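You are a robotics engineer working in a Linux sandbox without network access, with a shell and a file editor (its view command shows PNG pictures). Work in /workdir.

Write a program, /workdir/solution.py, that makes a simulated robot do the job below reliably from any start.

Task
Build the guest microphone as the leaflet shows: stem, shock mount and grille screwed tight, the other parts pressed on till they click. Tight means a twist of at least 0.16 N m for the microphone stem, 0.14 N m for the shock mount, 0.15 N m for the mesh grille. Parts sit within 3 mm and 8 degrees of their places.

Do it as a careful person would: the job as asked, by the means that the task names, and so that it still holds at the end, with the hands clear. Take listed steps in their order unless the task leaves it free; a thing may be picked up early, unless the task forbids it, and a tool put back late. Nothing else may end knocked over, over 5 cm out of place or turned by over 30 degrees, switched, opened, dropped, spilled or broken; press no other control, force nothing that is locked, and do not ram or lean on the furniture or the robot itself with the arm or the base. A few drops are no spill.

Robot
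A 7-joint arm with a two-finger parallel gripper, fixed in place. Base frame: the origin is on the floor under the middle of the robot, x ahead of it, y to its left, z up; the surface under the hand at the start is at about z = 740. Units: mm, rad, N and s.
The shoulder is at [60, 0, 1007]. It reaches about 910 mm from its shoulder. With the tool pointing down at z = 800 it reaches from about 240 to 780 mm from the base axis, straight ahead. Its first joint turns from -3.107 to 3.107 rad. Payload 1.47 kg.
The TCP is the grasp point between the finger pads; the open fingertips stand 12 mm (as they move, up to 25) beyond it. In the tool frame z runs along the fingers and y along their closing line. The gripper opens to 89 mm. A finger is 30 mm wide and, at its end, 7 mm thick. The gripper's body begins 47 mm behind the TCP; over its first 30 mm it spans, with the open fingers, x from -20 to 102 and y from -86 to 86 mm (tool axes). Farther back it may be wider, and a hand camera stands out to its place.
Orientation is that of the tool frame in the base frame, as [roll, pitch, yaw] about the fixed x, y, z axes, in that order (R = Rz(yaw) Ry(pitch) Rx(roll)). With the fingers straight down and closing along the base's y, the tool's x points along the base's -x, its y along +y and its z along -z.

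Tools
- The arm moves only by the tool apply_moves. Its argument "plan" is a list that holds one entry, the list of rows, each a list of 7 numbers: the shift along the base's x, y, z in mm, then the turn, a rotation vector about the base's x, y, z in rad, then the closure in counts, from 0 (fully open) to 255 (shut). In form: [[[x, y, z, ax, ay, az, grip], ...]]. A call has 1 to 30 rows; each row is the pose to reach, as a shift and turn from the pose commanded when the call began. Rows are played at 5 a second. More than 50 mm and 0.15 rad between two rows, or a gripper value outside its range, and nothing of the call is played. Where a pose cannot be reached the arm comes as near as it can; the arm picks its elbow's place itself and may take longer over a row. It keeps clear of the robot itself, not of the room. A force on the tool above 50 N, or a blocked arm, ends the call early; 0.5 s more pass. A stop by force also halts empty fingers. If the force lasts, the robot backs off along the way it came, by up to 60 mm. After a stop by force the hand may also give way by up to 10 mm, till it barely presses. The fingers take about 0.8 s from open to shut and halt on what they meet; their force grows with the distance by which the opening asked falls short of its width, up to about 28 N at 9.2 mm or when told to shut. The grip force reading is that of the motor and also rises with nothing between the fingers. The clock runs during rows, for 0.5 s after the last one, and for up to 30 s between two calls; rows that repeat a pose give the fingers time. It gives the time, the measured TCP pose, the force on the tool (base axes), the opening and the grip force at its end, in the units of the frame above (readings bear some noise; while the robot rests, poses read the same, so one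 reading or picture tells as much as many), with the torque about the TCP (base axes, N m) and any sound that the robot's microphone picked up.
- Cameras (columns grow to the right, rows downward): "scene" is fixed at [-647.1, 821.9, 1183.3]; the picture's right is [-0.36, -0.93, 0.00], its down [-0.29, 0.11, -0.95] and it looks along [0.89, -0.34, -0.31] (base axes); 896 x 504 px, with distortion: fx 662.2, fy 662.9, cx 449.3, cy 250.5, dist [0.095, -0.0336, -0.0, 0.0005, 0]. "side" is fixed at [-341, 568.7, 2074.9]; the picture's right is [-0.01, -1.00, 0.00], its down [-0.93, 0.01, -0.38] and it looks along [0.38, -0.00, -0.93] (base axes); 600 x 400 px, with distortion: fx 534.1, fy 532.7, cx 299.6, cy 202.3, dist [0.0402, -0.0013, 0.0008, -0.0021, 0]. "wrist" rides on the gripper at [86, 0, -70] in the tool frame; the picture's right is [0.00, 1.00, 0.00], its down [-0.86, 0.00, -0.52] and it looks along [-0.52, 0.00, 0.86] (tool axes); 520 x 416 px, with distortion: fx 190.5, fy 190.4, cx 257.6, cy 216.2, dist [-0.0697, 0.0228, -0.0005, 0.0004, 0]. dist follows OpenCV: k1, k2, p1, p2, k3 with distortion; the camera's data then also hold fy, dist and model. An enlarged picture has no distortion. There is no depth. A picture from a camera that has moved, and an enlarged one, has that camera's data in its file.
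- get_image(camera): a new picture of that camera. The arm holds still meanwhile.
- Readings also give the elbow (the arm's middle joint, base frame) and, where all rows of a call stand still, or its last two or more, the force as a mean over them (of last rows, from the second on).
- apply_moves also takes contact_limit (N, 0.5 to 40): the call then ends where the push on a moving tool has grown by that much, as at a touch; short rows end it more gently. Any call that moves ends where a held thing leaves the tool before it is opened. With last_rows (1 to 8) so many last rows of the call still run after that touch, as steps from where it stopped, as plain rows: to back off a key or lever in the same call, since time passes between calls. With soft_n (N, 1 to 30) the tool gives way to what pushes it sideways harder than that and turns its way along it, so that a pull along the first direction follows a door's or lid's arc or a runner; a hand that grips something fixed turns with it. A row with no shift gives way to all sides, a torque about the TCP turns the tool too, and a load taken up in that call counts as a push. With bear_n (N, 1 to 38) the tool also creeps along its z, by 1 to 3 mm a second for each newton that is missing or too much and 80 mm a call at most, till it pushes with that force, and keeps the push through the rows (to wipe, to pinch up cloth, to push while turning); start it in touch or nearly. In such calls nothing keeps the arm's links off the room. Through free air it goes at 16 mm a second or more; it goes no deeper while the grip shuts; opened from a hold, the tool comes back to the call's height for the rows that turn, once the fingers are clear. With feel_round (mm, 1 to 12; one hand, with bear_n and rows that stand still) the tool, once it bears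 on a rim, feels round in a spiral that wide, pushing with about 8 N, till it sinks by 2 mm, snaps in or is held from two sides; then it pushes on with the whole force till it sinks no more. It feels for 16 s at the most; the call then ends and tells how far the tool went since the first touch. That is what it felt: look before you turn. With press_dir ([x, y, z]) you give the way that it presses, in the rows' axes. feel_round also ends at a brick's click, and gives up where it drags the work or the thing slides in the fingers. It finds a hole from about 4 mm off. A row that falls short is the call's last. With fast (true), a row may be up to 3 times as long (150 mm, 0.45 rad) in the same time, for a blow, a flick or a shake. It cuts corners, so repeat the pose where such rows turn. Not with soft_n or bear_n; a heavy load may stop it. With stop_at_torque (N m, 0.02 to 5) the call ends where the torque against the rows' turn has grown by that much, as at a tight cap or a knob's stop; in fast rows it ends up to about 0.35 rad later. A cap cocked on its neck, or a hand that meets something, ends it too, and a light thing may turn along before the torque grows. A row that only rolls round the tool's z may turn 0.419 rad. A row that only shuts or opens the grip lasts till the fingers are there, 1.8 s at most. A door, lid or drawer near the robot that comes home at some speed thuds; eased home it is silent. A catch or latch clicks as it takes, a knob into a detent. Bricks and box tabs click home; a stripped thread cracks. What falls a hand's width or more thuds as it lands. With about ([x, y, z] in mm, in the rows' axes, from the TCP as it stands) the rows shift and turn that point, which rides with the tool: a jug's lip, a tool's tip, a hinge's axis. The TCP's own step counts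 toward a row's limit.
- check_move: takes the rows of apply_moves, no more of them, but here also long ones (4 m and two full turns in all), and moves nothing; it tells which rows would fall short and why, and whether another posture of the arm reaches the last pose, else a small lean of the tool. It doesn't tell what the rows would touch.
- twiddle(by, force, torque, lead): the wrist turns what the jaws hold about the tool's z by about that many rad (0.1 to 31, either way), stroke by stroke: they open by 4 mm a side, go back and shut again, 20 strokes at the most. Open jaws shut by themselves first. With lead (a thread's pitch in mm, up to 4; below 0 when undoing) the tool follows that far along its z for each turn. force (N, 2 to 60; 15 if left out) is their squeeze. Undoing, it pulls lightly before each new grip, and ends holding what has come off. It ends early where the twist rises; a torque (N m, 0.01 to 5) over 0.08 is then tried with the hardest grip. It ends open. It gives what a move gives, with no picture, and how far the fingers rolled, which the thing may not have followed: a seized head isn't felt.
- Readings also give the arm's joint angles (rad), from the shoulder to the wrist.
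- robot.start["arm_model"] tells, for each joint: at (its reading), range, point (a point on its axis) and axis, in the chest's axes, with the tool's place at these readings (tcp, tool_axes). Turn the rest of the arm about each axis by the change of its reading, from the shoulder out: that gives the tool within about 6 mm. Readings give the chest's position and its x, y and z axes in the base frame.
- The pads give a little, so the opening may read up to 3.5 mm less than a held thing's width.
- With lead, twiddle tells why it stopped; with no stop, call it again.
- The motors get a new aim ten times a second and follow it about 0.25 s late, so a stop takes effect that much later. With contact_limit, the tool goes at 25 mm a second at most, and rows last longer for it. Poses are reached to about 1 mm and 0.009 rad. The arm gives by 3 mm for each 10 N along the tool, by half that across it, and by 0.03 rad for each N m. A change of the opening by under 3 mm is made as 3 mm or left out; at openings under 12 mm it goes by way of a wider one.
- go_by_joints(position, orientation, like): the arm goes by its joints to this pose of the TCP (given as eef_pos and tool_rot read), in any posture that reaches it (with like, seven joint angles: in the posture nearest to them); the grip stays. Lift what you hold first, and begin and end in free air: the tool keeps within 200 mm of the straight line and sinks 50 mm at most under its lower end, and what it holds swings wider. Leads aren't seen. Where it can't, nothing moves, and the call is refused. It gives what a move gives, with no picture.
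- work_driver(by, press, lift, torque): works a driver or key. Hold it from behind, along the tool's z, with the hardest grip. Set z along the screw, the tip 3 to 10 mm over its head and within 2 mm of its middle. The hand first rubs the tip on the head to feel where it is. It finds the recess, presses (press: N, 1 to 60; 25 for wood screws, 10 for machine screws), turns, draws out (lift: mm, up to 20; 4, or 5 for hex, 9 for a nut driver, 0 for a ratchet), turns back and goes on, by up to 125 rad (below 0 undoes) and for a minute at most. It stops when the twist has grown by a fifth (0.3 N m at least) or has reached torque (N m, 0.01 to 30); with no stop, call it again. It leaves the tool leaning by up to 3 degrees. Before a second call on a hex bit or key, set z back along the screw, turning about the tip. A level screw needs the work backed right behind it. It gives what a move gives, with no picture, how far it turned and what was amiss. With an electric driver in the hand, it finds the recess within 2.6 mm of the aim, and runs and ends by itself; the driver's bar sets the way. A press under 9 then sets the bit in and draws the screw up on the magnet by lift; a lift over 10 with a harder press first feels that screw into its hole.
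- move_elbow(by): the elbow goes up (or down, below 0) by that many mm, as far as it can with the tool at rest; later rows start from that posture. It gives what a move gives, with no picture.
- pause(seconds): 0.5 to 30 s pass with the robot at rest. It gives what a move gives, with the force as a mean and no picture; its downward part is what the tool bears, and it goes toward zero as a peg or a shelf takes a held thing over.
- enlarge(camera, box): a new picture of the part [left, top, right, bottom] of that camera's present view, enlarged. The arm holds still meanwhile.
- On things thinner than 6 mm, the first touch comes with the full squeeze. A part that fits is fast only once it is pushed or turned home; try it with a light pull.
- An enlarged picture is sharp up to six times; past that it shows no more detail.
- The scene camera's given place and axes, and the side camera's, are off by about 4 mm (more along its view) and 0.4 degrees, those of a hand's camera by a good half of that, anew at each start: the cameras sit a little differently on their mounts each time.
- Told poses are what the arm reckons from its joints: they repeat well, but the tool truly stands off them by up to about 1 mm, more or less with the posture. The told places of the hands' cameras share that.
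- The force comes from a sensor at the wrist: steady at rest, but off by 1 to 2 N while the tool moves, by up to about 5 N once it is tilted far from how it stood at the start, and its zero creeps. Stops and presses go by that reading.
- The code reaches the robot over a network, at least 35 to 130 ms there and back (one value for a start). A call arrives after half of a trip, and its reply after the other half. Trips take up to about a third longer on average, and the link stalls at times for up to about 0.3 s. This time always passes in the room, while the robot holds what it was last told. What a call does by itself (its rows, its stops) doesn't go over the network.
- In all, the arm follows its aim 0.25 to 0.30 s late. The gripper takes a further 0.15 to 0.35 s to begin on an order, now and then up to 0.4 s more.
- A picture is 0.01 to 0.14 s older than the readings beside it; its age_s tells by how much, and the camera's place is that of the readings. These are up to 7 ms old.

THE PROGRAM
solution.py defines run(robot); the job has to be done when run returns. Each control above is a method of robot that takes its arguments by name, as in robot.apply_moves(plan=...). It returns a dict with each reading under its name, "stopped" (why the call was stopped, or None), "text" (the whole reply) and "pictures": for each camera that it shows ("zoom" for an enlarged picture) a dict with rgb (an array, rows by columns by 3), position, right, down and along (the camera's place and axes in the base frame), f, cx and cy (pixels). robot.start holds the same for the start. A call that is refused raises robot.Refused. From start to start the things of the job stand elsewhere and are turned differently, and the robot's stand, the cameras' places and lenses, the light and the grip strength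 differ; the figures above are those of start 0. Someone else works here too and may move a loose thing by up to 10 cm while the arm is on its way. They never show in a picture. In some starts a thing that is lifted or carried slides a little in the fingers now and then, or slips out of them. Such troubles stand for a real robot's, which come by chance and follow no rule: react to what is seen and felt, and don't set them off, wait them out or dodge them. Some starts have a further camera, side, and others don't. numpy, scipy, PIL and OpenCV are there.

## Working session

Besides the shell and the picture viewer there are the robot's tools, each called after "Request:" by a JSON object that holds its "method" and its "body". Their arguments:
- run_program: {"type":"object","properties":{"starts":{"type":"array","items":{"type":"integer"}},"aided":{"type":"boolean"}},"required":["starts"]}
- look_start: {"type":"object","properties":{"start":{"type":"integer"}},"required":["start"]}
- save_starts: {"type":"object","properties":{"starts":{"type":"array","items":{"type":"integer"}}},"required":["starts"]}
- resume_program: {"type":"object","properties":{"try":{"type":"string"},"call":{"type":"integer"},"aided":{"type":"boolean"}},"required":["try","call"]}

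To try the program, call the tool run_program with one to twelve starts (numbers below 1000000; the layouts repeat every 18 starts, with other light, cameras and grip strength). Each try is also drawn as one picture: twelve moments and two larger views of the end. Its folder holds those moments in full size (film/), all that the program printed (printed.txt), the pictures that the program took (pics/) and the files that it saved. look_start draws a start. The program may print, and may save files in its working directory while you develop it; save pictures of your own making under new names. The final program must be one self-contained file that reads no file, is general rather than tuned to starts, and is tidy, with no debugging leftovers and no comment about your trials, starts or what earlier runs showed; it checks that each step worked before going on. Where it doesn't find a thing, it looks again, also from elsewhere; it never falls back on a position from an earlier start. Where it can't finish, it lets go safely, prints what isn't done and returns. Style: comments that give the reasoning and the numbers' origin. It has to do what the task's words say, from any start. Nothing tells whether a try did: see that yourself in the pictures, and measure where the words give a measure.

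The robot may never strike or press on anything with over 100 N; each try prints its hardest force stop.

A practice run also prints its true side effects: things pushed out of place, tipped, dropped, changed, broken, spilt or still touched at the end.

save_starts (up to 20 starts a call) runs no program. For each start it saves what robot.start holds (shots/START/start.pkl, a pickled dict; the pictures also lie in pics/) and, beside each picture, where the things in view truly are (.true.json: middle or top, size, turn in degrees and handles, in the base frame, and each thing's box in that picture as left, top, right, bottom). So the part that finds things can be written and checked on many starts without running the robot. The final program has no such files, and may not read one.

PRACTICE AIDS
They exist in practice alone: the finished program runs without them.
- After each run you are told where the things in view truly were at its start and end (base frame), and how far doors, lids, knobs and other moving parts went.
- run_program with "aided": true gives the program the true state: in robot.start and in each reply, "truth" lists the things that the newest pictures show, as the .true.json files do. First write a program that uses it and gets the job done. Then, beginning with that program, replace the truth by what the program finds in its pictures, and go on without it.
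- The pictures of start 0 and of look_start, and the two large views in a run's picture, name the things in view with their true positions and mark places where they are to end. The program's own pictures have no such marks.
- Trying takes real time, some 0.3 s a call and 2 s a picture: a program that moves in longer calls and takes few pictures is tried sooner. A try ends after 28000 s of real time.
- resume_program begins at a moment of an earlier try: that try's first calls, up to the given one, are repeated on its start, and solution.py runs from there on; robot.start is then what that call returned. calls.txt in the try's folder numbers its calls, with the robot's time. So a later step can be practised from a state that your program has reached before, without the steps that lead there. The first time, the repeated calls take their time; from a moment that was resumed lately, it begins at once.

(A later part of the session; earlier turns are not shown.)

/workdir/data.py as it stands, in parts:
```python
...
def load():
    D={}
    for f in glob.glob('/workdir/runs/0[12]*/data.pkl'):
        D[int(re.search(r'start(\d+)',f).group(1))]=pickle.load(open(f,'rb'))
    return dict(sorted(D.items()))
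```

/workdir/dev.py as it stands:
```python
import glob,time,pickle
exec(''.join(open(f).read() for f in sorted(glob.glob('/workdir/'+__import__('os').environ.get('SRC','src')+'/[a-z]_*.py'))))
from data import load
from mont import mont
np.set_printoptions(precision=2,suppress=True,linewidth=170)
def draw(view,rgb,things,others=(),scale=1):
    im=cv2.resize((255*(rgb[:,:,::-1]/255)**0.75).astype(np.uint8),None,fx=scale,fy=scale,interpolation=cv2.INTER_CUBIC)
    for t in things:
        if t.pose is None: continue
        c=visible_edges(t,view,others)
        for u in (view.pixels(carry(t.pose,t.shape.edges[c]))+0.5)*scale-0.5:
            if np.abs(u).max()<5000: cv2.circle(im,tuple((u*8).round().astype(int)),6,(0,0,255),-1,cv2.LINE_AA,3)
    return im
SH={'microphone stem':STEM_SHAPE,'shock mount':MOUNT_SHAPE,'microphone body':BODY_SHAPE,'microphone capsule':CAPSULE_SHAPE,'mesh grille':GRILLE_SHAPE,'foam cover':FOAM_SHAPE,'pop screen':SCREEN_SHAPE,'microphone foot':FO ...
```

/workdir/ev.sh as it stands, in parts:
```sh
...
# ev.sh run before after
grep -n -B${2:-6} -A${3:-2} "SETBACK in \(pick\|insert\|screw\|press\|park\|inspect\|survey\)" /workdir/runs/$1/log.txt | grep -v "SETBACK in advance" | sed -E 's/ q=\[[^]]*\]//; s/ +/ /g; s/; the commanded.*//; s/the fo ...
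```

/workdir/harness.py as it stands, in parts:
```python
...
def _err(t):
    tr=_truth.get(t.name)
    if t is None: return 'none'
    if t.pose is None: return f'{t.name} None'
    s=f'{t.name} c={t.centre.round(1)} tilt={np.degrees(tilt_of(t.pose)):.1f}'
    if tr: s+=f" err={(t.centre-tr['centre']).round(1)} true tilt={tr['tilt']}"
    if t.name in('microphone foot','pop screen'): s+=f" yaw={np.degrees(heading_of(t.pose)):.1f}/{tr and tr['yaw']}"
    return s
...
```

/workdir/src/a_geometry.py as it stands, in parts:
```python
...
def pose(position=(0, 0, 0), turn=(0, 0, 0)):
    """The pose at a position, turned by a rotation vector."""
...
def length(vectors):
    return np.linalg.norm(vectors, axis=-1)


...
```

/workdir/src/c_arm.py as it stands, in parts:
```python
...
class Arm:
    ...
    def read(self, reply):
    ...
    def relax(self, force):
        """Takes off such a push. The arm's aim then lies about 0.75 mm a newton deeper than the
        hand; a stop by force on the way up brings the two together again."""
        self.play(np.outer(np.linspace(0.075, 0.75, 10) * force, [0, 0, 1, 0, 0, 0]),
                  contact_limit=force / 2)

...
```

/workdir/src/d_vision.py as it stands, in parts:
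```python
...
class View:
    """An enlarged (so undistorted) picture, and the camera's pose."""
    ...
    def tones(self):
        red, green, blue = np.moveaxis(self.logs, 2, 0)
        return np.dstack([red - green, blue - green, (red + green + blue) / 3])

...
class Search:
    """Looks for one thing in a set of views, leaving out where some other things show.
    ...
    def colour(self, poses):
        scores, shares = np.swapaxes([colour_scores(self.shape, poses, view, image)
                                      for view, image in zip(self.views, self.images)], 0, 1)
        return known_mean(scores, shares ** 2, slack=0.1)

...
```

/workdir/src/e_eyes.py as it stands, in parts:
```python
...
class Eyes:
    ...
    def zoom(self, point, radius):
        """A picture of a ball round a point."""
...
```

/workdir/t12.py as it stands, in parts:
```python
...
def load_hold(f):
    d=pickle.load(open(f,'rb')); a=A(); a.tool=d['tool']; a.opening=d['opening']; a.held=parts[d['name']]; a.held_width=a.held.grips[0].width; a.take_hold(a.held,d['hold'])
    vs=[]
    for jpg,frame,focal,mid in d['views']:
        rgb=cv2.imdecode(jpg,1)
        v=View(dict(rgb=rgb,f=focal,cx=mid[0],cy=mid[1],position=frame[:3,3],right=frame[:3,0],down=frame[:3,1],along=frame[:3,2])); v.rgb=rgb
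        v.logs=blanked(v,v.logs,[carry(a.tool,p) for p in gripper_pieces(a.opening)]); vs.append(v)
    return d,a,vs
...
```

View /workdir/v/m.jpg

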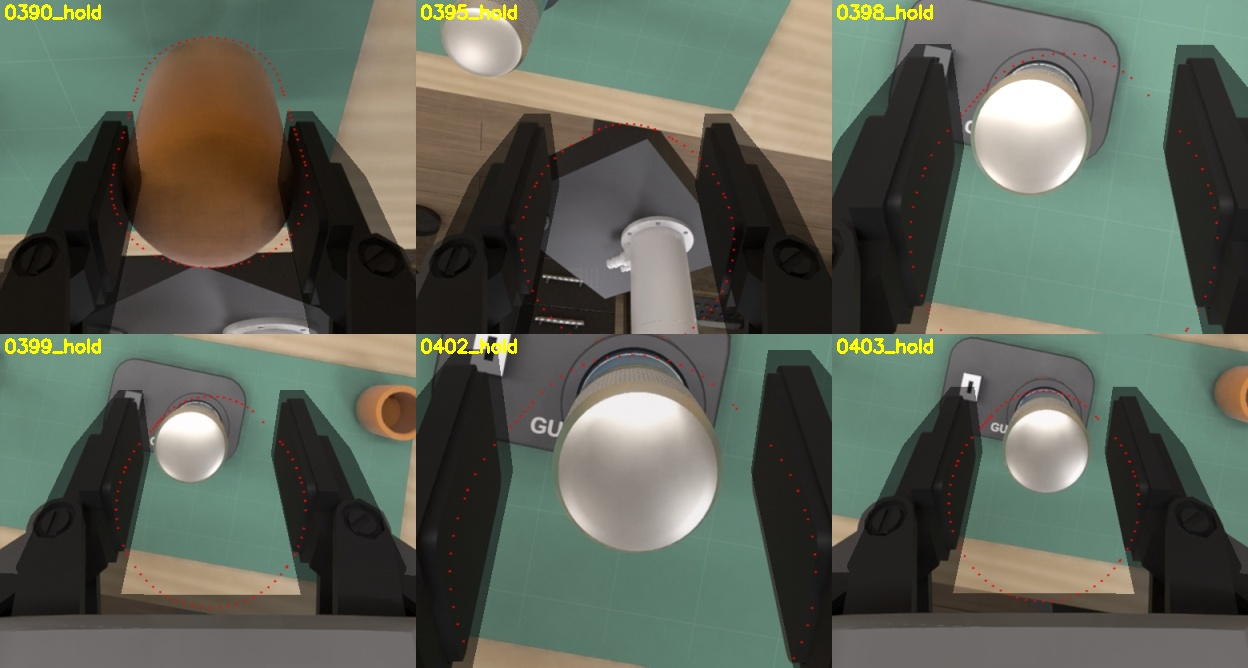

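```bash
cd /workdir && n=$(grep -n "inspect True 1.20 foam cover c=\[400" runs/071_start157/log.txt | head -1 | cut -d: -f1); tail -n +$n runs/071_start157/log.txt | sed -E 's/ q=\[[^]]*\]//; s/ +/ /g; s/; the commanded.*//; s/the force on the tool changed by as much as was asked/TOUCH/; s/\[ /[/g; s/\. / /g; s/-0 /0 /g; s/microphone //g; s/contact_limit/cl/; s/stopped in row/row/' | grep -v "^ =\|^ spot\|^ correction\|cpu=\|SETBACK in advance\| n=1 \[0\]" | awk '/way_in/{p=9} /approach slant|hold |SETBACK|inspect|TRUTH|thud|left the/{print; next} p>0{print; p--}' | cut -c1-170 | head -64
```

```text
 inspect True 1.20 foam cover c=[400.3 388.1 776.9] tilt=179.6 err=[-0.7 0.1 1.9] true tilt=180
 approach slant=140 lean=40 hold=[-27 0 -15.94]
 way_in foam cover wanted=31 got=31 at [242 82 37.]
 #458 t=747.5 n=7 [0 0 10 0 0 0 111.74] {'cl': 6} -> [400.3, 377.4, 785.9] w=49.9 F=[-0.7, -0.5, -0.2] Mz=-0.06 
 #459 t=749.8 n=3 [-30.91 -0.04 29.6 0 0 0 111.74] {'cl': 8} -> [369.0, 377.6, 815.5] w=49.9 F=[-0.7, -0.3, -0.2] Mz=-0.05 
 hold True H0=0.78 H1=0.81 pic 460 moved [-0.67 0.08 -0.78 0.01 0 0 ] foam cover c=[369 387.9 817.7] tilt=179.4 err=[0 -1.1 2.7] true tilt=179 tool err [-0.9 0 -2.8]
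 #462 t=755.1 n=25 [-20.63 8.34 56.76 0.23 -1.53 1.77 111.74] -> [351.7, 384.8, 871.4] w=49.9 F=[-0.9, -0.5, -0.1] Mz=-0.07 row 22: the held thing left the tool
SETBACK in park: the pads no longer feel it
 #463 t=757.1 n=7 [0 0 10 0 0 0 111.74] {'cl': 6} -> [351.7, 384.8, 881.5] w=49.9 F=[-0.7, -0.5, -0.2] Mz=-0.06 
 #464 t=759.0 n=2 [0 0 29.9 0 0 0 111.74] {'cl': 8} -> [351.7, 384.3, 911.8] w=49.9 F=[-0.9, -0.2, -0.1] Mz=-0.08 
 hold False H0=0.29 H1=0.49 pic 465 moved [0 0 0 0 0 0.] foam cover c=[342.5 384.5 906.8] tilt=115.9 err=[39.5 -74.5 132.8] true tilt=90 tool err [32.9 -30.6 -150.7]
 #466 t=763.4 n=1 [0 0 0 0 0 0 54.44] -> [351.9, 384.2, 911.8] w=70.1 F=[-0.9, -0.3, -0.1] Mz=-0.08 
 #467 t=765.8 n=3 [5.95 -31.41 31.67 0 0 0 54.44] {'cl': 10} -> [358.4, 352.8, 943.3] w=70.1 F=[-1.1, -0.3, -0.1] Mz=-0.11 
 #469 t=771.0 n=22 [-349.14 226.45 116.7 -0.49 -0.93 1.39 54.44] -> [8.7, 580.0, 1059.6] w=70.1 F=[-0.3, -0.1, 0.1] Mz=0.02 
 #473 t=773.1 n=6 [120.52 -121.19 0.4 0 0 0 54.44] -> [129.1, 458.6, 1060.5] w=70.1 F=[-0.5, -0.6, 0.3] Mz=0.01 
 inspect True 1.18 foam cover c=[301.1 460 776.7] tilt=89.0 err=[-1.9 1 2.7] true tilt=90
 approach slant=40 lean=49 hold=[-27 0 50.91]
 way_in foam cover wanted=3 got=0 at [121 63 37.]
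 #502 t=819.5 n=7 [0 0 10 0 0 0 111.74] {'cl': 6} -> [325.3, 446.0, 799.0] w=48.0 F=[-0.9, -0.3, 0.4] Mz=-0.05 
 #503 t=821.3 n=2 [0.1 0.3 30.3 0 0 0 111.74] {'cl': 8} -> [325.6, 445.9, 829.4] w=48.0 F=[-1.0, -0.1, 0.5] Mz=-0.03 
 hold True H0=0.75 H1=0.77 pic 504 moved [1.32 0.31 1.14 0.02 -0.01 0.02] foam cover c=[301.6 459.3 814.9] tilt=89.0 err=[-0.4 -0.7 0.9] true tilt=90 tool err [-0.7 0.8 -
 #506 t=828.8 n=30 [-95.79 46.34 240.02 0.88 -1.57 1.58 111.74] -> [229.7, 492.1, 1068.8] w=51.2 F=[-0.8, -0.3, -0.2] Mz=-0.06 row 30: the held thing left the tool
SETBACK in insert: the pads no longer feel it
 #507 t=830.8 n=7 [-0.02 0 10 0 0 0 111.74] {'cl': 6} -> [229.8, 492.2, 1079.3] w=50.9 F=[-0.8, 0.1, -0.3] Mz=-0.06 thud 
 #508 t=832.6 n=2 [-0.19 -0.1 29.5 0 0 0 111.74] {'cl': 8} -> [229.4, 492.1, 1107.9] w=50.9 F=[-0.9, -0.4, -0.2] Mz=-0.07 
 hold False H0=0.16 H1=0.37 pic 509 moved [0 0 0 0 0 0.] foam cover c=[230.1 506.1 1080.1] tilt=0.1 err=[-114.9 70.1 305.1] true tilt=89 tool err [248 -115.6 -190.7]
 #510 t=836.5 n=1 [0 0 0 0 0 0 54.44] -> [229.4, 492.1, 1107.8] w=70.1 F=[-0.9, -0.2, -0.2] Mz=-0.08 
 #511 t=838.9 n=3 [-0.76 -28.91 34.48 0 0 0 54.44] {'cl': 10} -> [229.0, 462.5, 1142.3] w=70.1 F=[-0.8, 0.1, -0.3] Mz=-0.06 
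 #513 t=841.2 n=7 [33.53 -72.28 19.48 -0.23 0.11 -0.48 54.44] -> [262.3, 390.3, 1163.0] w=70.1 F=[-0.6, -0.2, -0.4] Mz=-0.02 
 #516 t=843.3 n=6 [-159.04 36.7 -6.81 0 0 0 54.44] -> [102.9, 427.2, 1155.5] w=70.1 F=[-0.7, -0.2, -0.6] Mz=-0.04 
 #519 t=845.8 n=7 [136.89 96.27 31.41 -0.41 0.19 0 54.44] -> [240.3, 523.7, 1186.9] w=70.1 F=[-0.2, -0.2, -0.2] Mz=0.0 
 inspect False 0.40 foam cover c=[230.1 506.1 1080.1] tilt=0.1 err=[-114.9 70.1 305.1] true tilt=89
 inspect True 1.27 foam cover c=[344.8 435.3 776.8] tilt=90.7 err=[-0.2 -0.7 1.8] true tilt=89
 approach slant=78 lean=26 hold=[-41.08 0 24.97]
 way_in foam cover wanted=17 got=0 at [168 77 37.]
 #554 t=901.1 n=7 [0 0 10 0 0 0 111.74] {'cl': 6} -> [336.6, 451.9, 801.6] w=50.4 F=[-0.6, 0.1, 0.0] Mz=0.04 
 #555 t=902.9 n=2 [-0.3 0 29.7 0 0 0 111.74] {'cl': 8} -> [336.5, 451.7, 830.9] w=50.4 F=[-0.5, 0.2, -0.2] Mz=0.03 
 hold True H0=0.70 H1=0.73 pic 556 moved [0.43 -0.06 0.49 0 0.1 0 ] foam cover c=[345 436 815.8] tilt=90.7 err=[0 1 1.8] true tilt=89 tool err [0.1 0 -2 ]
 #558 t=909.8 n=28 [-99.05 62.95 227.24 0.97 1.25 0.06 111.74] -> [236.7, 514.6, 1058.0] w=50.4 F=[-1.6, 0.0, 0.8] Mz=-0.04 
 hold True H0=0.62 H1=0.66 pic 559 moved [0.74 0.04 0.84 0 0.14 0 ] foam cover c=[219.6 518.5 1042.1] tilt=0.2 err=[1.6 -0.5 1.1] true tilt=2 tool err [0.7 -0.1 -1.8]
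 check True 0.64 pic 561 foot c=[199.5 524.3 763 ] tilt=0.0 err=[-1.5 -1.7 0 ] true tilt=0 yaw=-46.8/-47.0
 check True 0.57 pic 559 body c=[221.3 504.8 889.5] tilt=0.0 err=[0.3 -1.2 -0.5] true tilt=0
 check False 0.00 pic 559 capsule c=[221.3 504.8 940 ] tilt=0.0 err=[0.3 -1.2 0 ] true tilt=0
 check True 0.55 pic 559 mesh grille c=[220.8 505.3 944.5] tilt=0.0 err=[-0.2 -0.7 -0.5] true tilt=0
 #562 t=912.6 n=2 [1.21 -13.26 -33.37 0 0 0 111.74] {'cl': 6} -> [238.4, 501.3, 1024.9] w=50.4 F=[-1.8, 0.3, 1.0] Mz=0.0 
 hold True H0=0.50 H1=0.54 pic 563 moved [-0.01 0.18 0.03 0 0.12 -0.01] foam cover c=[221.4 505.5 1008.9] tilt=0.4 err=[2.4 -0.5 0.9] true tilt=2 tool err [0.4 0 -2.6]
 TRUTH foam cover [220.0, 505.0, 997.0] -> [220.0, 506.0, 955.0] tilt 0 at #568
SETBACK in press: it is not to be seen on its place
 inspect True 1.27 foam cover c=[218.9 507 953.9] tilt=1.4 err=[-1.1 1 -1.1] true tilt=0
 inspect True 0.95 pop screen c=[36.6 705.1 858.9] tilt=0.5 err=[-1.4 1.1 1.9] true tilt=0 yaw=-44.9/-45.0
 approach slant=20 lean=20 hold=[70.46 0 206.35]
 way_in pop screen wanted=19 got=0 at [-239 47 119.]
 #613 t=982.3 n=7 [0 0 10 0 0 0 255.] {'cl': 6} -> [34.3, 701.0, 975.8] w=7.7 F=[-0.5, -0.1, -0.7] Mz=-0.01 
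 #614 t=984.1 n=2 [-0.1 0 29.9 0 0 0 255 ] {'cl': 8} -> [34.0, 701.4, 1005.8] w=7.7 F=[-0.6, 0.1, -0.9] Mz=-0.03 
 #617 t=987.6 n=9 [125.01 -135.06 36.91 0.01 -0.01 -0.03 255 ] -> [159.1, 566.1, 1042.1] w=7.7 F=[-0.3, 0.0, -0.7] Mz=0.0 
 hold True H0=0.78 H1=0.79 pic 618 moved [-0.12 0.64 -0.04 0.01 0 0.06] pop screen c=[161.6 569.9 935.4] tilt=0.3 err=[-2.4 -0.1 1.4] true tilt=1 yaw=-47.1/-47.0 tool err
 check True 0.59 pic 620 foot c=[199.5 527.3 763 ] tilt=0.0 err=[-1.5 1.3 0 ] true tilt=0 yaw=-45.2/-47.0
 check True 0.72 pic 618 foot c=[199.5 527.3 763 ] tilt=0.0 err=[-1.5 1.3 0 ] true tilt=0 yaw=-45.2/-47.0
 #621 t=990.9 n=2 [3.92 -8.21 -32.37 0 0 0.03 255 ] {'cl': 6} -> [162.8, 557.7, 1010.4] w=7.7 F=[-0.5, -0.3, -1.0] Mz=0.0 
 hold True H0=0.70 H1=0.72 pic 622 moved [-0.07 0.49 0.08 0.03 -0.08 0.07] pop screen c=[165.5 561.1 903.6] tilt=0.3 err=[-2.5 0.1 1.6] true tilt=1 yaw=-45.5/-45.0 tool e
 check True 0.67 pic 622 foot c=[199.3 527.4 763 ] tilt=0.0 err=[-1.7 1.4 0 ] true tilt=0 yaw=-45.2/-47.0
 #624 t=993.0 n=1 [0.52 0.06 -9.61 0 0 0 255 ] {'cl': 6} -> [162.9, 558.0, 1000.6] w=7.7 F=[-0.7, -0.1, -0.8] Mz=-0.02 
```

```bash
cd /workdir && cat > t53.py <<'E'
import glob,re,sys
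n=0;bad=0
for f in sorted(glob.glob(sys.argv[1]+'/log.txt')):
    L=open(f).read().split('\n')
    idx=[i for i,l in enumerate(L) if l.startswith('approach foam')]
    for i in idx:
        seg=L[i:i+45]
        ap=[l for l in seg if 'approach slant' in l][:1]
        holds=[l for l in seg if l.startswith('  hold') and 'foam' in l]
        if not holds: continue
        n+=1
        lefts=[(j,l) for j,l in enumerate(seg) if 'left the tool' in l and "'contact_limit': 2.5" not in l]
        if lefts:
            j,l=lefts[0]; nxt=[x for x in seg[j:] if x.startswith('  hold')][:1]
            m=re.search(r'n=(\d+).*-> \[[^,]*, [^,]*, ([^]]*)\] w=([\d.]+).*row (\d+)',l)
            e=re.search(r'hold (\w+) H0=([\d.]+).*err=(\[[^]]*\])',nxt[0]).groups() if nxt else None
            print(f[5:-8],ap[0][11:30],m.groups(),re.sub(' +',' ',str(e)))
print(n)
E
python t53.py 'runs/0[4-7]*' | cut -c1-160; grep -h "0 0 0 0 0 0 111.74\|111.74\] ->" runs/071_start157/log.txt | head -2 | cut -c1-200
```

```text
040_start71 slant=0 lean=19 hol ('4', '1007.6', '60.0', '1') ('True', '0.65', '[-6.4 -2.3 -0.3]')
041_start73 slant=0 lean=9 hold ('4', '796.8', '49.6', '2') ('True', '0.64', '[-0.5 -0.3 -2.4]')
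041_start76 slant=10 lean=3 hol ('4', '800.4', '52.0', '4') ('True', '0.69', '[-0.6 -0.6 -1.2]')
056_start87 slant=0 lean=0 hold ('1', '797.0', '59.5', '1') ('True', '0.50', '[ 0.5 2.1 -0.3]')
056_start90 slant=0 lean=0 hold ('13', '1044.2', '50.0', '11') ('True', '0.57', '[ 0.9 -0.8 -0.3]')
062_start111 slant=0 lean=0 hold ('1', '796.3', '49.9', '1') ('True', '0.69', '[0.2 0.1 0. ]')
064_start122 slant=0 lean=0 hold ('2', '836.7', '50.0', '2') ('False', '0.10', '[ 1.1 -0.5 79.2]')
065_start132 slant=0 lean=1 hold ('4', '803.3', '50.9', '4') ('True', '0.54', '[ 0. 2. -0.4]')
066_start136 slant=0 lean=18 hol ('1', '1009.8', '50.8', '1') ('True', '0.48', '[ 0.3 0.3 -1.5]')
066_start137 slant=0 lean=0 hold ('1', '797.3', '50.5', '1') ('True', '0.72', '[ 0.3 0.5 -0.8]')
067_start136 slant=0 lean=0 hold ('4', '803.4', '58.0', '4') ('True', '0.45', '[-0.3 0.9 0.4]')
067_start141 slant=0 lean=0 hold ('1', '796.6', '50.7', '1') ('True', '0.57', '[-0.5 -0.5 -1.4]')
071_start157 slant=0 lean=11 hol ('12', '1028.0', '49.6', '10') ('True', '0.10', '[-125.5 71.2 286.1]')
071_start157 slant=140 lean=40 h ('25', '871.4', '49.9', '22') ('False', '0.29', '[ 39.5 -74.5 132.8]')
071_start157 slant=40 lean=49 ho ('30', '1068.8', '51.2', '30') ('False', '0.16', '[-114.9 70.1 305.1]')
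071_start163 slant=0 lean=9 hold ('7', '800.2', '50.4', '5') ('True', '0.58', '[ 0.1 1.1 -0.6]')
106
```

```bash
cd /workdir && cat exp.sh; sed -n 1,40p x4.py; grep -n "#38[3-9] \|#39[0-2] " runs/071_start157/log.txt | cut -c1-210; sed -n 385,392p runs/071_start157/calls.txt
```

```text
#!/bin/bash
cd /workdir; cat src/[a-z]_*.py $1 > solution.py; python -m py_compile solution.py

def run(robot):
    last=[robot.start]; foam=[None]; tl=[0]
    c=lambda o:255*(1-o/89)
    def mv(rows,o,**k):
        r=robot.apply_moves(plan=[[[*map(float,x),0,0,0,c(o)] for x in rows]],**k); last[0]=r
        for t in r.get('truth') or []:
            if t['name']=='foam cover': foam[0]=np.array(t['centre']); tl[0]=t['tilt']
        return r
    def to(p,o,n=3,**k):
        d=np.array(p)-last[0]['eef_pos']; return mv([d*(i+1)/n for i in range(n)],o,**k)
    mv([[0,0,0]],50)
    axis=np.array([291,506.])
    import os
    try: i=len(os.listdir('/workdir/runs'))
    except Exception as e: print(e); i=int(np.random.default_rng().integers(8))
    off=np.array([(2.5,2.5),(-2.5,2.5),(0,0),(0,3.5)][(i-102)%4])
    for _ in range(2): to(np.array(last[0]['eef_pos'])+np.r_[axis+off,1003]-foam[0],50)
    s=f'{i} before {foam[0]-np.r_[axis,0]} {tl[0]}'
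    mv([[0,0,-k] for k in range(1,18)],50,contact_limit=2.5)
    s+=f' touch {foam[0]-np.r_[axis,0]} {tl[0]}'
    o=OPEN
    mv([[0,0,0]],o)
    b=np.arange(1,25)*np.pi/4
    r=mv([[4*np.cos(k),4*np.sin(k),-SINK*k/b[-1]] for k in b]+[[0,0,-SINK]],o)
    s+=f' circled {foam[0]-np.r_[axis,0]} {tl[0]} F {r["force"]}'
    mv([[0,0,0]],68)
    print(s,'free',foam[0]-np.r_[axis,0],tl[0])
OPEN,SINK=56,0
421:  #384 t=626.4 n=3 [-0.45 -0.77 -9.67 -0.    0.    0.01 42.98]  -> [452.1, 435.5, 855.4] w=73.6 F=[-0.4, -0.4, -0.1] Mz=-0.01 q=[ 1.04  0.67 -0.29  1.41  0.2   1.27 -0.01]  
422:  #385 t=629.2 n=3 [ -8.    -7.59 -53.79  -0.     0.     0.    42.98] {'contact_limit': 3.5} -> [444.3, 427.5, 801.2] w=73.6 F=[-0.4, -0.4, 0.2] Mz=0.0 q=[ 1.04  0.7  -0.27  1.52  0.21  1.13 -0.02]  
423:  #386 t=630.4 n=3 [-1.06 -0.34 -5.48 -0.    0.    0.   42.98] {'contact_limit': 3.5} -> [442.9, 427.1, 794.9] w=73.6 F=[-0.5, -0.6, 0.1] Mz=0.0 q=[ 1.04  0.71 -0.27  1.54  0.21  1.12 -0.02]  
424:  #387 t=631.8 n=1 [  0.     0.     0.     0.     0.     0.   111.74]  -> [443.1, 427.3, 795.5] w=50.4 F=[-0.5, -0.2, 0.9] Mz=0.0 q=[ 1.04  0.71 -0.27  1.53  0.21  1.12 -0.02]  
426:  #388 t=633.8 n=7 [  0.     0.    10.     0.     0.     0.   111.74] {'contact_limit': 6} -> [442.6, 427.2, 805.8] w=50.4 F=[-0.5, -0.5, 0.1] Mz=0.0 q=[ 1.04  0.69 -0.27  1.53  0.21  1.14 -0.02]  
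427:  #389 t=637.8 n=5 [-69.9  -36.75  29.7    0.     0.     0.   111.74] {'contact_limit': 8} -> [372.5, 390.4, 835.0] w=49.9 F=[-0.6, -0.7, -0.1] Mz=0.0 q=[ 1.13  0.41 -0.27  1.88  0.15  1.07  0.05]  
430:  #392 t=640.9 n=12 [-143.07  110.12  229.35    0.16   -0.12    0.43  111.74]  -> [282.8, 471.7, 1028.0] w=49.6 F=[-0.3, -0.4, -0.4] Mz=0.0 q=[ 1.29  0.2  -0.18  1.61  0.04  1.4   0.09] thud stopped in row 
385 629.2 s apply_moves
386 630.4 s apply_moves
387 631.8 s apply_moves
388 633.8 s apply_moves
389 637.8 s apply_moves
390 637.9 s enlarge
391 638.3 s check_move
392 640.9 s apply_moves
```

```bash
cd /workdir && cat > x5.py <<'E'

def run(robot):
    last=[robot.start]
    c=lambda o:255*(1-o/89)
    def mv(rows,o,tag,**k):
        r=robot.apply_moves(plan=[[[*map(float,x),0,0,0,c(o)] for x in rows]],**k); last[0]=r
        t=[t for t in r.get('truth') or [] if t['name']=='foam cover']
        print(tag,'w',r['gripper_width'],'gf',r['gripper_force'],t and ((np.array(t[0]['centre'])-r['eef_pos']).round(1).tolist(),t[0]['tilt']),(r['stopped'] or '')[:45],r.get('heard') or '')
    mv([[0,0,0]],OPEN,'grip')
    mv([[0,0,0]]*15,OPEN,'still')
    prof=np.array([20,62,104,146,188,212,220])
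    for i in range(4):
        mv([[0,0,z] for z in prof],OPEN,'up')
        mv([[0,0,-z] for z in prof],OPEN,'down')
OPEN=50
E
./exp.sh x5.py
```

```text
(no output)
```

Request:
{"method": "resume_program", "body": {"try": "071_start157", "call": 389, "aided": true}}

```text
start 157: the program ran to its end; ended at 658 s after 10 calls; force stops 0; side effects: gmic foam is still touched; picture: runs/072_start157/film.png
truly, at the start (base frame, mm): microphone stem middle [78.0, 511.0, 759.0], turned 78.0 degrees; shock mount middle [125.0, 675.0, 768.0], turned -60.0 degrees; microphone body middle [305.0, 390.0, 767.0], turned -25.0 degrees; microphone capsule middle [303.0, 465.0, 757.0], turned -47.0 degrees; mesh grille middle [233.0, 235.0, 767.0], turned 120.0 degrees; foam cover middle [441.0, 424.0, 774.0], turned -128.0 degrees; pop screen middle [39.0, 704.0, 857.0], turned -45.0 degrees; purple t-shirt middle [654.0, 354.0, 784.0], its own corners (two of the hem, then the upper outer ends) [[582.0, 415.0, 743.0], [674.0, 360.0, 742.0], [506.0, 320.0, 752.0], [647.0, 445.0, 741.0]], the middle of its top edge [709.0, 254.0, 745.0], 12% lying open; microphone foot middle [202.0, 527.0, 763.0], turned -45.0 degrees
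truly, at the end (base frame, mm): microphone stem middle [221.0, 506.0, 799.0], turned 4.0 degrees; shock mount middle [221.0, 506.0, 846.0], turned -62.0 degrees; microphone body middle [221.0, 506.0, 890.0], turned -43.0 degrees; microphone capsule middle [221.0, 506.0, 940.0], turned -11.0 degrees; mesh grille middle [221.0, 506.0, 945.0], turned 117.0 degrees; foam cover middle [370.0, 388.0, 808.0], turned -134.0 degrees; pop screen middle [38.0, 704.0, 857.0], turned -45.0 degrees; microphone foot middle [201.0, 526.0, 763.0], turned -47.0 degrees; green work board middle [173.0, 499.0, 751.0], turned -45.0 degrees; purple t-shirt middle [654.0, 354.0, 784.0], its own corners (two of the hem, then the upper outer ends) [[582.0, 415.0, 743.0], [674.0, 360.0, 742.0], [506.0, 320.0, 752.0], [647.0, 445.0, 741.0]], the middle of its top edge [709.0, 254.0, 745.0], 12% lying open; guest microphone leaflet middle [380.0, 784.0, 873.0], turned -57.0 degrees
grip w 50.4 gf 1.7 ([-2.3, -2.6, -22.3], 12)  
still w 49.9 gf 1.0 ([-2.3, -2.6, -22.3], 12)  
up w 50.4 gf 1.0 ([-3.2, -1.8, -22.6], 12)  
down w 50.4 gf 0.8 ([-2.6, -1.9, -26.9], 11) stopped in row 7: the held thing left the too 
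up w 50.4 gf 0.8 ([-3.1, -2.9, -27.2], 11)  
down w 50.4 gf 0.6 ([-3.0, -3.0, -27.0], 11)  
up w 50.4 gf 1.0 ([-2.6, -2.9, -26.8], 11)  
down w 50.4 gf 0.5 ([-3.1, -2.7, -26.9], 11)  
up w 50.4 gf 1.7 ([-3.2, -2.9, -27.0], 11)  
down w 50.4 gf 0.9 ([-2.4, -2.4, -27.0], 11)
```

```bash
cd /workdir && cat > x5.py <<'E'

def run(robot):
    last=[robot.start]
    c=lambda o:255*(1-o/89)
    def mv(rows,o,tag,**k):
        r=robot.apply_moves(plan=[[[*map(float,x),c(o)] for x in rows]],**k); last[0]=r
        t=[t for t in r.get('truth') or [] if t['name']=='foam cover']
        print(tag,r['time_s'],'w',r['gripper_width'],'gf',r['gripper_force'],t and ((np.array(t[0]['centre'])-r['eef_pos']).round(1).tolist(),t[0]['tilt']),(r['stopped'] or '')[:45],r.get('heard') or '')
    mv([[0]*6],OPEN,'grip')
    up=np.array([0,0,200,0,0,0.]); ac=np.array([-143,110,29,.16,-.12,.43])
    way=[up*f for f in (.1,.31,.52,.73,.9,1)]+[up+ac*f for f in (.12,.35,.58,.81,.95,1)]
    for i in range(4):
        home=np.array(last[0]['eef_pos'])
        mv(way,OPEN,'there')
        mv([w-way[-1] for w in way[::-1][1:]]+[-way[-1]],OPEN,'back')
OPEN=50
E
./exp.sh x5.py
```

```text
(no output)
```

Request:
{"method": "resume_program", "body": {"try": "071_start157", "call": 389, "aided": true}}

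```text
start 157: the program ran to its end; ended at 663 s after 9 calls; force stops 0; side effects: gmic foam is still touched; picture: runs/073_start157/film.png
truly, at the start (base frame, mm): microphone stem middle [78.0, 511.0, 759.0], turned 78.0 degrees; shock mount middle [125.0, 675.0, 768.0], turned -60.0 degrees; microphone body middle [305.0, 390.0, 767.0], turned -25.0 degrees; microphone capsule middle [303.0, 465.0, 757.0], turned -47.0 degrees; mesh grille middle [233.0, 235.0, 767.0], turned 120.0 degrees; foam cover middle [441.0, 424.0, 774.0], turned -128.0 degrees; pop screen middle [39.0, 704.0, 857.0], turned -45.0 degrees; purple t-shirt middle [654.0, 354.0, 784.0], its own corners (two of the hem, then the upper outer ends) [[582.0, 415.0, 743.0], [674.0, 360.0, 742.0], [506.0, 320.0, 752.0], [647.0, 445.0, 741.0]], the middle of its top edge [709.0, 254.0, 745.0], 12% lying open; microphone foot middle [202.0, 527.0, 763.0], turned -45.0 degrees
truly, at the end (base frame, mm): microphone stem middle [221.0, 506.0, 799.0], turned 4.0 degrees; shock mount middle [221.0, 506.0, 846.0], turned -62.0 degrees; microphone body middle [221.0, 506.0, 890.0], turned -43.0 degrees; mesh grille middle [221.0, 506.0, 945.0], turned 117.0 degrees; foam cover middle [370.0, 388.0, 800.0], turned -133.0 degrees; pop screen middle [38.0, 704.0, 857.0], turned -45.0 degrees; microphone foot middle [201.0, 526.0, 763.0], turned -47.0 degrees; green work board middle [173.0, 499.0, 751.0], turned -45.0 degrees; purple t-shirt middle [654.0, 354.0, 784.0], its own corners (two of the hem, then the upper outer ends) [[582.0, 415.0, 743.0], [674.0, 360.0, 742.0], [506.0, 320.0, 752.0], [647.0, 445.0, 741.0]], the middle of its top edge [709.0, 254.0,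 745.0], 12% lying open; guest microphone leaflet middle [380.0, 784.0, 873.0], turned -57.0 degrees
grip 638.6 w 50.4 gf 1.7 ([-2.3, -2.6, -22.3], 12)  
there 641.6 w 50.4 gf 1.1 ([0.7, 0.5, -22.2], 1)  
back 644.6 w 50.4 gf 0.8 ([-2.2, -2.4, -23.1], 12)  
there 647.6 w 50.4 gf 0.9 ([0.8, 1.3, -27.2], 1)  
back 650.6 w 50.4 gf 1.2 ([-2.6, -2.5, -27.1], 11)  
there 653.6 w 50.4 gf 0.8 ([1.3, 1.4, -27.9], 1)  
back 656.6 w 50.4 gf 1.5 ([-3.2, -2.6, -30.9], 10)  
there 659.6 w 50.4 gf 1.2 ([0.8, 1.6, -30.5], 2)  
back 662.6 w 50.4 gf 1.2 ([-3.1, -2.5, -35.8], 7)
```

```bash
cd /workdir && sed -i 's/^OPEN=50/OPEN=43/' x5.py && ./exp.sh x5.py
```

```text
(no output)
```

Request:
{"method": "resume_program", "body": {"try": "071_start157", "call": 389, "aided": true}}

```text
start 157: the program ran to its end; ended at 662 s after 9 calls; force stops 0; side effects: merch tee is still touched; picture: runs/074_start157/film.png
truly, at the start (base frame, mm): microphone stem middle [78.0, 511.0, 759.0], turned 78.0 degrees; shock mount middle [125.0, 675.0, 768.0], turned -60.0 degrees; microphone body middle [305.0, 390.0, 767.0], turned -25.0 degrees; microphone capsule middle [303.0, 465.0, 757.0], turned -47.0 degrees; mesh grille middle [233.0, 235.0, 767.0], turned 120.0 degrees; foam cover middle [441.0, 424.0, 774.0], turned -128.0 degrees; pop screen middle [39.0, 704.0, 857.0], turned -45.0 degrees; purple t-shirt middle [654.0, 354.0, 784.0], its own corners (two of the hem, then the upper outer ends) [[582.0, 415.0, 743.0], [674.0, 360.0, 742.0], [506.0, 320.0, 752.0], [647.0, 445.0, 741.0]], the middle of its top edge [709.0, 254.0, 745.0], 12% lying open; microphone foot middle [202.0, 527.0, 763.0], turned -45.0 degrees
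truly, at the end (base frame, mm): microphone stem middle [221.0, 506.0, 799.0], turned 4.0 degrees; shock mount middle [221.0, 506.0, 846.0], turned -62.0 degrees; microphone body middle [221.0, 506.0, 890.0], turned -43.0 degrees; mesh grille middle [221.0, 506.0, 945.0], turned 117.0 degrees; foam cover middle [368.0, 391.0, 775.0], turned -130.0 degrees; pop screen middle [38.0, 704.0, 857.0], turned -45.0 degrees; purple t-shirt middle [655.0, 354.0, 780.0], its own corners (two of the hem, then the upper outer ends) [[582.0, 415.0, 743.0], [675.0, 360.0, 741.0], [510.0, 300.0, 743.0], [647.0, 445.0, 741.0]], the middle of its top edge [709.0, 253.0, 744.0], 12% lying open; microphone foot middle [201.0, 526.0, 763.0], turned -47.0 degrees; green work board middle [173.0, 499.0, 751.0], turned -45.0 degrees
grip 639.5 w 44.5 gf 1.7 ([-2.3, -2.5, -27.2], 12)  
there 641.0 w 42.9 gf 0.0 ([-4.6, 0.3, -216.0], 0) stopped in row 5: the held thing left the too thud
back 644.2 w 44.0 gf 1.4 ([-148.5, 106.9, 8.4], 0)  
there 647.2 w 42.9 gf 0.1 ([-3.9, 0.3, -215.4], 0)  
back 650.2 w 44.0 gf 2.0 ([-149.5, 107.1, 7.8], 0)  
there 653.4 w 42.9 gf 0.1 ([-4.0, 0.3, -216.0], 0)  
back 656.4 w 44.0 gf 2.8 ([-149.5, 107.3, 6.4], 0)  
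there 659.4 w 42.9 gf 0.0 ([-4.5, 0.3, -216.2], 0)  
back 662.4 w 44.0 gf 2.4 ([-149.3, 106.9, 6.9], 0)
```

```bash
cd /workdir && grep "  hold" runs/071_start157/log.txt | sed -E 's/ +/ /g' | cut -c1-95 | head -10; python - <<'E'
import glob,re,numpy as np
for f in sorted(glob.glob('/workdir/runs/0[4-7]*/log.txt')):
    out=[]
    for l in open(f):
        m=re.match(r'  hold True H0=([\d.]+) H1=([\d.]+) pic \d+ moved \[([^]]*)\] (.*?) c=',l)
        if m:
            v=np.array(m.group(3).split(),float)
            if np.linalg.norm(v[:3])>3: out.append((m.group(4).split()[-1],round(np.linalg.norm(v[:3]))))
    if out: print(f[14:-8],out,end='; ')
E
cat > x5.py <<'E'

def run(robot):
    last=[robot.start]
    c=lambda o:255*(1-o/89)
    def mv(rows,o,tag,**k):
        r=robot.apply_moves(plan=[[[*map(float,x),c(o)] for x in rows]],**k); last[0]=r
        t=[t for t in r.get('truth') or [] if t['name']=='foam cover']
        rel=np.array(t[0]['centre'])-r['eef_pos'] if t else None
        print(tag,r['time_s'],'w',r['gripper_width'],'gf',r['gripper_force'],t and (rel.round(1).tolist(),t[0]['tilt']),(r['stopped'] or '')[:45],r.get('heard') or '')
        return rel
    mv([np.array([-.14,-.13,-1,0,0,0])*DEEP*f for f in(.3,.6,1)],74,'deeper')
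    mv([[0]*6],OPEN,'grip')
    mv([[0,0,z,0,0,0] for z in (5,10)],OPEN,'lift')
    mv([np.array([-70,-37,30,0,0,0])*f for f in(.2,.4,.6,.8,1)],OPEN,'in')
    home=np.array(last[0]['eef_pos'])
    up=np.array([0,0,200,0,0,0.]); ac=np.array([-143,110,29,.16,-.12,.43])
    way=[up*f for f in (.1,.31,.52,.73,.9,1)]+[up+ac*f for f in (.12,.35,.58,.81,.95,1)]
    for i in range(4):
        for rows,tag in ((way,'there'),([w-way[-1] for w in way[::-1][1:]]+[-way[-1]],'back')):
            mv(rows,OPEN,tag)
            if last[0]['stopped']: return
OPEN,DEEP=50,12
E
./exp.sh x5.py
```

```text
 hold True H0=0.64 H1=0.64 pic 53 moved [0.74 0.32 0.62 0.05 0.01 0.11] microphone stem c=[218.
 hold True H0=0.66 H1=0.66 pic 57 moved [ 0.31 -0.02 0.26 0.03 0.02 0.07] microphone stem c=[22
 hold True H0=0.77 H1=0.79 pic 134 moved [-0.23 0.22 -0.39 -0.01 0.43 0. ] shock mount c=[218.4
 hold True H0=0.76 H1=0.77 pic 138 moved [ 0.21 -0.04 0.15 -0.01 0.16 0. ] shock mount c=[219.9
 hold True H0=0.59 H1=0.60 pic 204 moved [ 0.43 -0.72 0.75 0.03 0.46 0.14] microphone body c=[2
 hold True H0=0.64 H1=0.64 pic 208 moved [-0.05 0.19 0.1 0.02 0.25 0.09] microphone body c=[219
 hold True H0=0.86 H1=0.88 pic 245 moved [-0.25 0.22 -0.26 -0. 0.11 -0. ] microphone capsule c=
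 hold True H0=0.79 H1=0.81 pic 249 moved [-0.07 0.25 -0.08 -0. 0.08 -0. ] microphone capsule c=
 hold True H0=0.62 H1=0.62 pic 284 moved [ 0.52 -0.2 0.59 0.01 -0.22 -0. ] mesh grille c=[ 224.
 hold True H0=0.71 H1=0.71 pic 288 moved [ 0.04 -0.11 0.07 0.01 -0.07 -0. ] mesh grille c=[218.
040_start66 [('body', 4)]; 040_start67 [('body', 5), ('cover', 5), ('screen', 25)]; 040_start70 [('body', 6), ('screen', 5)]; 040_start71 [('cover', 3), ('cover', 4)]; 041_start73 [('cover', 5)]; 041_start74 [('body', 8)]; 041_start75 [('grille', 11), ('grille', 8), ('grille', 11)]; 041_start76 [('cover', 6)]; 055_start81 [('screen', 5)]; 055_start86 [('stem', 4), ('screen', 4)]; 056_start87 [('body', 4), ('cover', 6)]; 056_start89 [('mount', 3), ('body', 8), ('body', 24), ('body', 9), ('screen', 16)]; 056_start92 [('screen', 5)]; 060_start89 [('grille', 4), ('screen', 6)]; 060_start94 [('capsule', 7)]; 060_start97 [('grille', 22)]; 061_start100 [('stem', 4), ('grille', 6)]; 061_start98 [('stem', 5), ('screen', 22)]; 062_start107 [('cover', 3)]; 063_start114 [('cover', 5)]; 063_start116 [('cover', 4), ('cover', 6)]; 064_start119 [('cover', 6)]; 064_start123 [('body', 3)]; 064_start124 [('body', 6)]; 065_start127 [('body', 15)]; 065_start130 [('body', 6), ('screen', 6)]; 065_start132 [('grille', 6), ('cover', 6)]; 066_start136 [('cover', 4), ('cover', 4)]; 066_start139 [('grille', 4)]; 067_start136 [('cover', 6)]; 067_start141 [('body', 5)]; 067_start142 [('stem', 4), ('body', 5)]; 067_start143 [('stem', 4), ('screen', 5)]; 067_start144 [('grille', 5)]; 067_start145 [('mount', 4), ('mount', 4)]; 069_start146 [('screen', 4)]; 069_start151 [('screen', 8)]; 071_start157 [('cover', 37)]; 071_start163 [('cover', 3)]; 
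```

Request:
{"method": "resume_program", "body": {"try": "071_start157", "call": 386, "aided": true}}

```text
start 157: the program ran to its end; ended at 660 s after 12 calls; force stops 0; side effects: gmic foam is still touched; picture: runs/075_start157/film.png
truly, at the start (base frame, mm): microphone stem middle [78.0, 511.0, 759.0], turned 78.0 degrees; shock mount middle [125.0, 675.0, 768.0], turned -60.0 degrees; microphone body middle [305.0, 390.0, 767.0], turned -25.0 degrees; microphone capsule middle [303.0, 465.0, 757.0], turned -47.0 degrees; mesh grille middle [233.0, 235.0, 767.0], turned 120.0 degrees; foam cover middle [441.0, 424.0, 774.0], turned -128.0 degrees; pop screen middle [39.0, 704.0, 857.0], turned -45.0 degrees; purple t-shirt middle [654.0, 354.0, 784.0], its own corners (two of the hem, then the upper outer ends) [[582.0, 415.0, 743.0], [674.0, 360.0, 742.0], [506.0, 320.0, 752.0], [647.0, 445.0, 741.0]], the middle of its top edge [709.0, 254.0, 745.0], 12% lying open; microphone foot middle [202.0, 527.0, 763.0], turned -45.0 degrees
truly, at the end (base frame, mm): microphone stem middle [221.0, 506.0, 799.0], turned 4.0 degrees; shock mount middle [221.0, 506.0, 846.0], turned -62.0 degrees; microphone body middle [221.0, 506.0, 890.0], turned -43.0 degrees; microphone capsule middle [221.0, 506.0, 940.0], turned -11.0 degrees; mesh grille middle [221.0, 506.0, 945.0], turned 117.0 degrees; foam cover middle [369.0, 387.0, 800.0], turned -134.0 degrees; pop screen middle [38.0, 704.0, 857.0], turned -45.0 degrees; microphone foot middle [201.0, 526.0, 763.0], turned -47.0 degrees; green work board middle [173.0, 499.0, 751.0], turned -45.0 degrees; purple t-shirt middle [654.0, 354.0, 784.0], its own corners (two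 of the hem, then the upper outer ends) [[582.0, 415.0, 743.0], [674.0, 360.0, 742.0], [506.0, 320.0, 752.0], [647.0, 445.0, 741.0]], the middle of its top edge [709.0, 254.0, 745.0], 12% lying open; guest microphone leaflet middle [380.0, 784.0, 873.0], turned -57.0 degrees
deeper 631.6 w 73.6 gf 0.2 ([-0.6, -1.8, -9.5], 11)  
grip 633.0 w 50.4 gf 1.4 ([-1.2, -0.9, -9.6], 11)  
lift 634.0 w 50.4 gf 1.5 ([-0.9, -0.8, -9.7], 11)  
in 635.6 w 50.4 gf 0.6 ([-0.7, -0.6, -9.6], 11)  
there 638.6 w 50.4 gf 1.2 ([1.0, 1.2, -11.0], 1)  
back 641.6 w 50.4 gf 1.2 ([-0.4, -0.6, -11.2], 12)  
there 644.6 w 50.4 gf 1.2 ([0.6, 1.1, -12.9], 1)  
back 647.6 w 50.4 gf 1.3 ([-1.6, -1.6, -20.1], 14)  
there 650.6 w 50.4 gf 0.8 ([0.6, 1.9, -20.7], 2)  
back 653.7 w 50.4 gf 1.4 ([-1.5, -1.0, -24.0], 13)  
there 656.7 w 50.4 gf 1.6 ([0.9, 2.7, -23.9], 2)  
back 659.7 w 50.4 gf 1.5 ([-2.1, -1.8, -23.8], 13)
```

```bash
cd /workdir && cat t43.py | head -50; echo ------; head -40 t45.py
```

```text
from t36 import *
import types
def rd(f):
    j=json.load(open(f[:-4]+'.json')); j['rgb']=cv2.imread(f)[:,:,::-1].copy(); return j
class Run:
    def __init__(s,d,near,foot):
        s.d=d; zs=sorted(glob.glob(d+'/pics/*zoom.png'))
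        vs=[View(rd(g)) for g in zs[:8]]
        s.tint=np.median(np.concatenate([v.tones[v.green] for v in vs]),0)
        s.corr=np.eye(4)
        t=Thing('f',FOOT_SHAPE,pose=pose((*foot[:2],746),UP*np.radians(foot[2])))
        fit=fit_edges(t,[s.view(n,89) for n in near],5*LEVEL_SPREAD,[],(8,6,4,3,2,2,1.3,1.3),camera_spread=2.5)
        s.corr=fit.correction; s.foot=t.pose; print('corr',place_of(s.corr),fit.support)
    def view(s,n,opening):
        j=rd(f'{s.d}/pics/{n:03d}_zoom.png'); v=View(j,s.tint); v.rgb=j['rgb']; v.tool=v.frame@inv(MOUNT); v.frame=v.frame@s.corr
        v.logs=blanked(v,v.logs,[carry(v.tool,p) for p in gripper_pieces(opening)]); return v
def draw(v,things,others=()):
    im=(255*(v.rgb[:,:,::-1]/255)**0.75).astype(np.uint8).copy(); im[~np.isfinite(v.logs[...,0])]//=2
    for t,c in zip(things,[(0,0,255),(255,0,0),(0,255,0)]):
        k=visible_edges(t,v,others)
        for u in v.pixels(carry(t.pose,t.shape.edges[k])):
            if np.abs(u).max()<5000: cv2.circle(im,tuple((u*8).round().astype(int)),10,c,-1,cv2.LINE_AA,3)
    return im
if __name__=='__main__':
    R=Run('runs/068_start301',[24,29,34,39],(202,527,-45))
    for n in (318,329,336,340,356): 
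        v=R.view(n,42); print(n,place_of(v.tool).round(1),np.degrees(np.pi-tilt_of(v.tool)).round(1))
    room=Room(); part=room.parts[4]
    vs=[R.view(n,42.2) for n in (329,330)]
    arm=Arm.__new__(Arm); arm.tool=vs[0].tool; arm.opening=42.2; arm.held_width=43
    hold=pose(UP*(tip_reach(43)-12))@turned(EY,tilt_of(arm.tool))@pose(-UP*26)
    arm.take_hold(part,hold); e=Eyes.__new__(Eyes); e.arm=arm; e.room=room
    t0=copy(part); import t36
    g=Eyes.check_hold.__globals__; fe=g['fit_edges']; log=[]
    def spy(t,*a,**k):
        r=fe(t,*a,**k); log.append((round(r.support,2),r.count)); return r
    g['fit_edges']=spy
    print(e.check_hold(vs),step_between(hold,arm.hold).round(2),log[:12],max(log))
    cv2.imwrite('v/m.jpg',np.hstack([draw(v,[t0,part]) for v in vs]))
------
"""check_hold with a disturbed belief: python t45.py PART EVERY [moves]"""
from t12 import *
from multiprocessing import Pool
MOVES={'0':(0,0),'s6':(6,0),'s9':(9,0),'s12':(12,0),'w.12':(0,.12),'w-.12':(3,-.12),'w.3':(2,.3),'w-.3':(5,-.3)}
def one(f):
    d,a,vs=load_hold(f); p=a.held; tr=d['truth']
    if tr is None or length(p.centre-tr['centre'])>16: return []
    e=Eyes.__new__(Eyes); e.arm=a
    # the true hold: the believed one, shifted onto the true centre in the fingers' plane
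    off=(tr['centre']-p.centre)@a.tool[:3,:3]
    if abs(np.degrees(tilt_of(p.pose))-tr['tilt'])>2.5: return []
    ref=pose(off*(1,0,1)*(length(off)>5))@d['hold']; out=[]
    down=unit((-UP@a.tool[:3,:3])*(1,0,1)); pad=UP*(tip_reach(a.opening)-10)
    for k in keys:
        s,w=MOVES[k]
        a.take_hold(p,pose(-down*s)@pose(pad,EY*w)@pose(-pad)@ref)
        t0=time.process_time(); r=e.check_hold(vs)
        err=(p.centre-tr['centre']); sw=np.degrees(step_between(ref,a.hold)[4])
        out.append((f[5:-9],k,r,round(float(length(err[:2])),1),round(float(err[2]),1),round(float(sw),1),time.process_time()-t0))
    return out
keys=sys.argv[3].split(',') if len(sys.argv)>3 else list(MOVES)
if __name__=='__main__':
    fs=[f for f in sorted(glob.glob('runs/0[4-6]*/o/*_hold.pkl')) if int(f[5:8]) in (40,41) or int(f[5:8])>=55]
    fs=[f for f in fs if sys.argv[1] in pickle.load(open(f,'rb'))['name']][::int(sys.argv[2])]
    R=[r for o in Pool(2).map(one,fs,1) for r in o]
    for k in keys:
        g=[r for r in R if r[1]==k]
        bad=[r for r in g if r[2] and (r[3]>5 or abs(r[4])>6 or abs(r[5])>4)]
        print(k,len(g),'unseen',sum(not r[2] for r in g),'wrong',len(bad),'big swing',sum(abs(r[5])>9 for r in bad),'lat',np.percentile([r[3] for r in g],[50,90]).round(1),'cpu %.1f'%np.mean([r[6] for r in g]),[r[3:6] for r in bad[:4]])
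```

```bash
cd /workdir && grep -n -A10 "def load_hold" t12.py; head -8 t12.py; cat > t54.py <<'E'
from t12 import *
from multiprocessing import Pool
import json
def rd(f):
    j=json.load(open(f[:-4]+'.json')); j['rgb']=cv2.imread(f)[:,:,::-1].copy(); return j
def one(f):
    d,a,vs=load_hold(f); p=a.held; tr=d['truth']
    ws=[View(rd(g)) for g in sorted(glob.glob(f.split('/o/')[0]+'/pics/0*zoom.png'))[:8]]
    tint=np.median(np.concatenate([v.tones[v.green] for v in ws]),0)
    for v in vs: v.tint=tint
    sc=Search(p,vs,None).colour(p.pose[None])[0]
    return f[5:-9],round(float(length(p.centre-tr['centre']))),round(float(sc),2)
if __name__=='__main__':
    fs=[f for f in sorted(glob.glob('runs/0[4-7]*/o/*_hold.pkl')) if int(f[5:8]) in (40,41) or int(f[5:8])>=55]
    fs=[f for f in fs if 'foam' in pickle.load(open(f,'rb'))['name']]
    R=Pool(2).map(one,fs,4)
    there=[r for r in R if r[1]<20]
    print(len(there),np.percentile([r[2] for r in there],[0,1,5,50,95]),sorted(there,key=lambda r:r[2])[:6])
    print([r for r in R if r[1]>=20])
E
timeout 560 python t54.py
```

```text
10:def load_hold(f):
11-    d=pickle.load(open(f,'rb')); a=A(); a.tool=d['tool']; a.opening=d['opening']; a.held=parts[d['name']]; a.held_width=a.held.grips[0].width; a.take_hold(a.held,d['hold'])
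12-    vs=[]
13-    for jpg,frame,focal,mid in d['views']:
14-        rgb=cv2.imdecode(jpg,1)
15-        v=View(dict(rgb=rgb,f=focal,cx=mid[0],cy=mid[1],position=frame[:3,3],right=frame[:3,0],down=frame[:3,1],along=frame[:3,2])); v.rgb=rgb
16-        v.logs=blanked(v,v.logs,[carry(a.tool,p) for p in gripper_pieces(a.opening)]); vs.append(v)
17-    return d,a,vs
18-if __name__=='__main__':
19-  for f in sorted(glob.glob('runs/0[23]*/o/*_hold.pkl')):
20-    d,a,vs=load_hold(f)
from dev import *
import sys
_fe=fit_edges; sups=[]
def fit_edges(*a,**k):
    r=_fe(*a,**k); sups.append(r[0]); return r
import dev; dev.fit_edges=fit_edges
class A: 
    def take_hold(s,p,h): s.hold=h; p.pose=s.tool@h
292 [-0.26  0.2   0.37  0.53  0.6 ] [('071_start157/o/0504', 3, -0.26), ('071_start157/o/0460', 2, -0.02), ('040_start67/o/0532', 3, 0.19), ('066_start136/o/0483', 3, 0.2), ('066_start136/o/0512', 2, 0.21), ('071_start157/o/0556', 2, 0.26)]
[('041_start79/o/0415', 320, 0.05), ('041_start79/o/0419', 354, -0.01), ('064_start122/o/0353', 79, -0.06), ('071_start157/o/0395', 306, 0.0), ('071_start157/o/0398', 337, -0.0), ('071_start157/o/0402', 320, -0.0), ('071_start157/o/0465', 157, -0.08), ('071_start157/o/0509', 333, -0.0)]
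```

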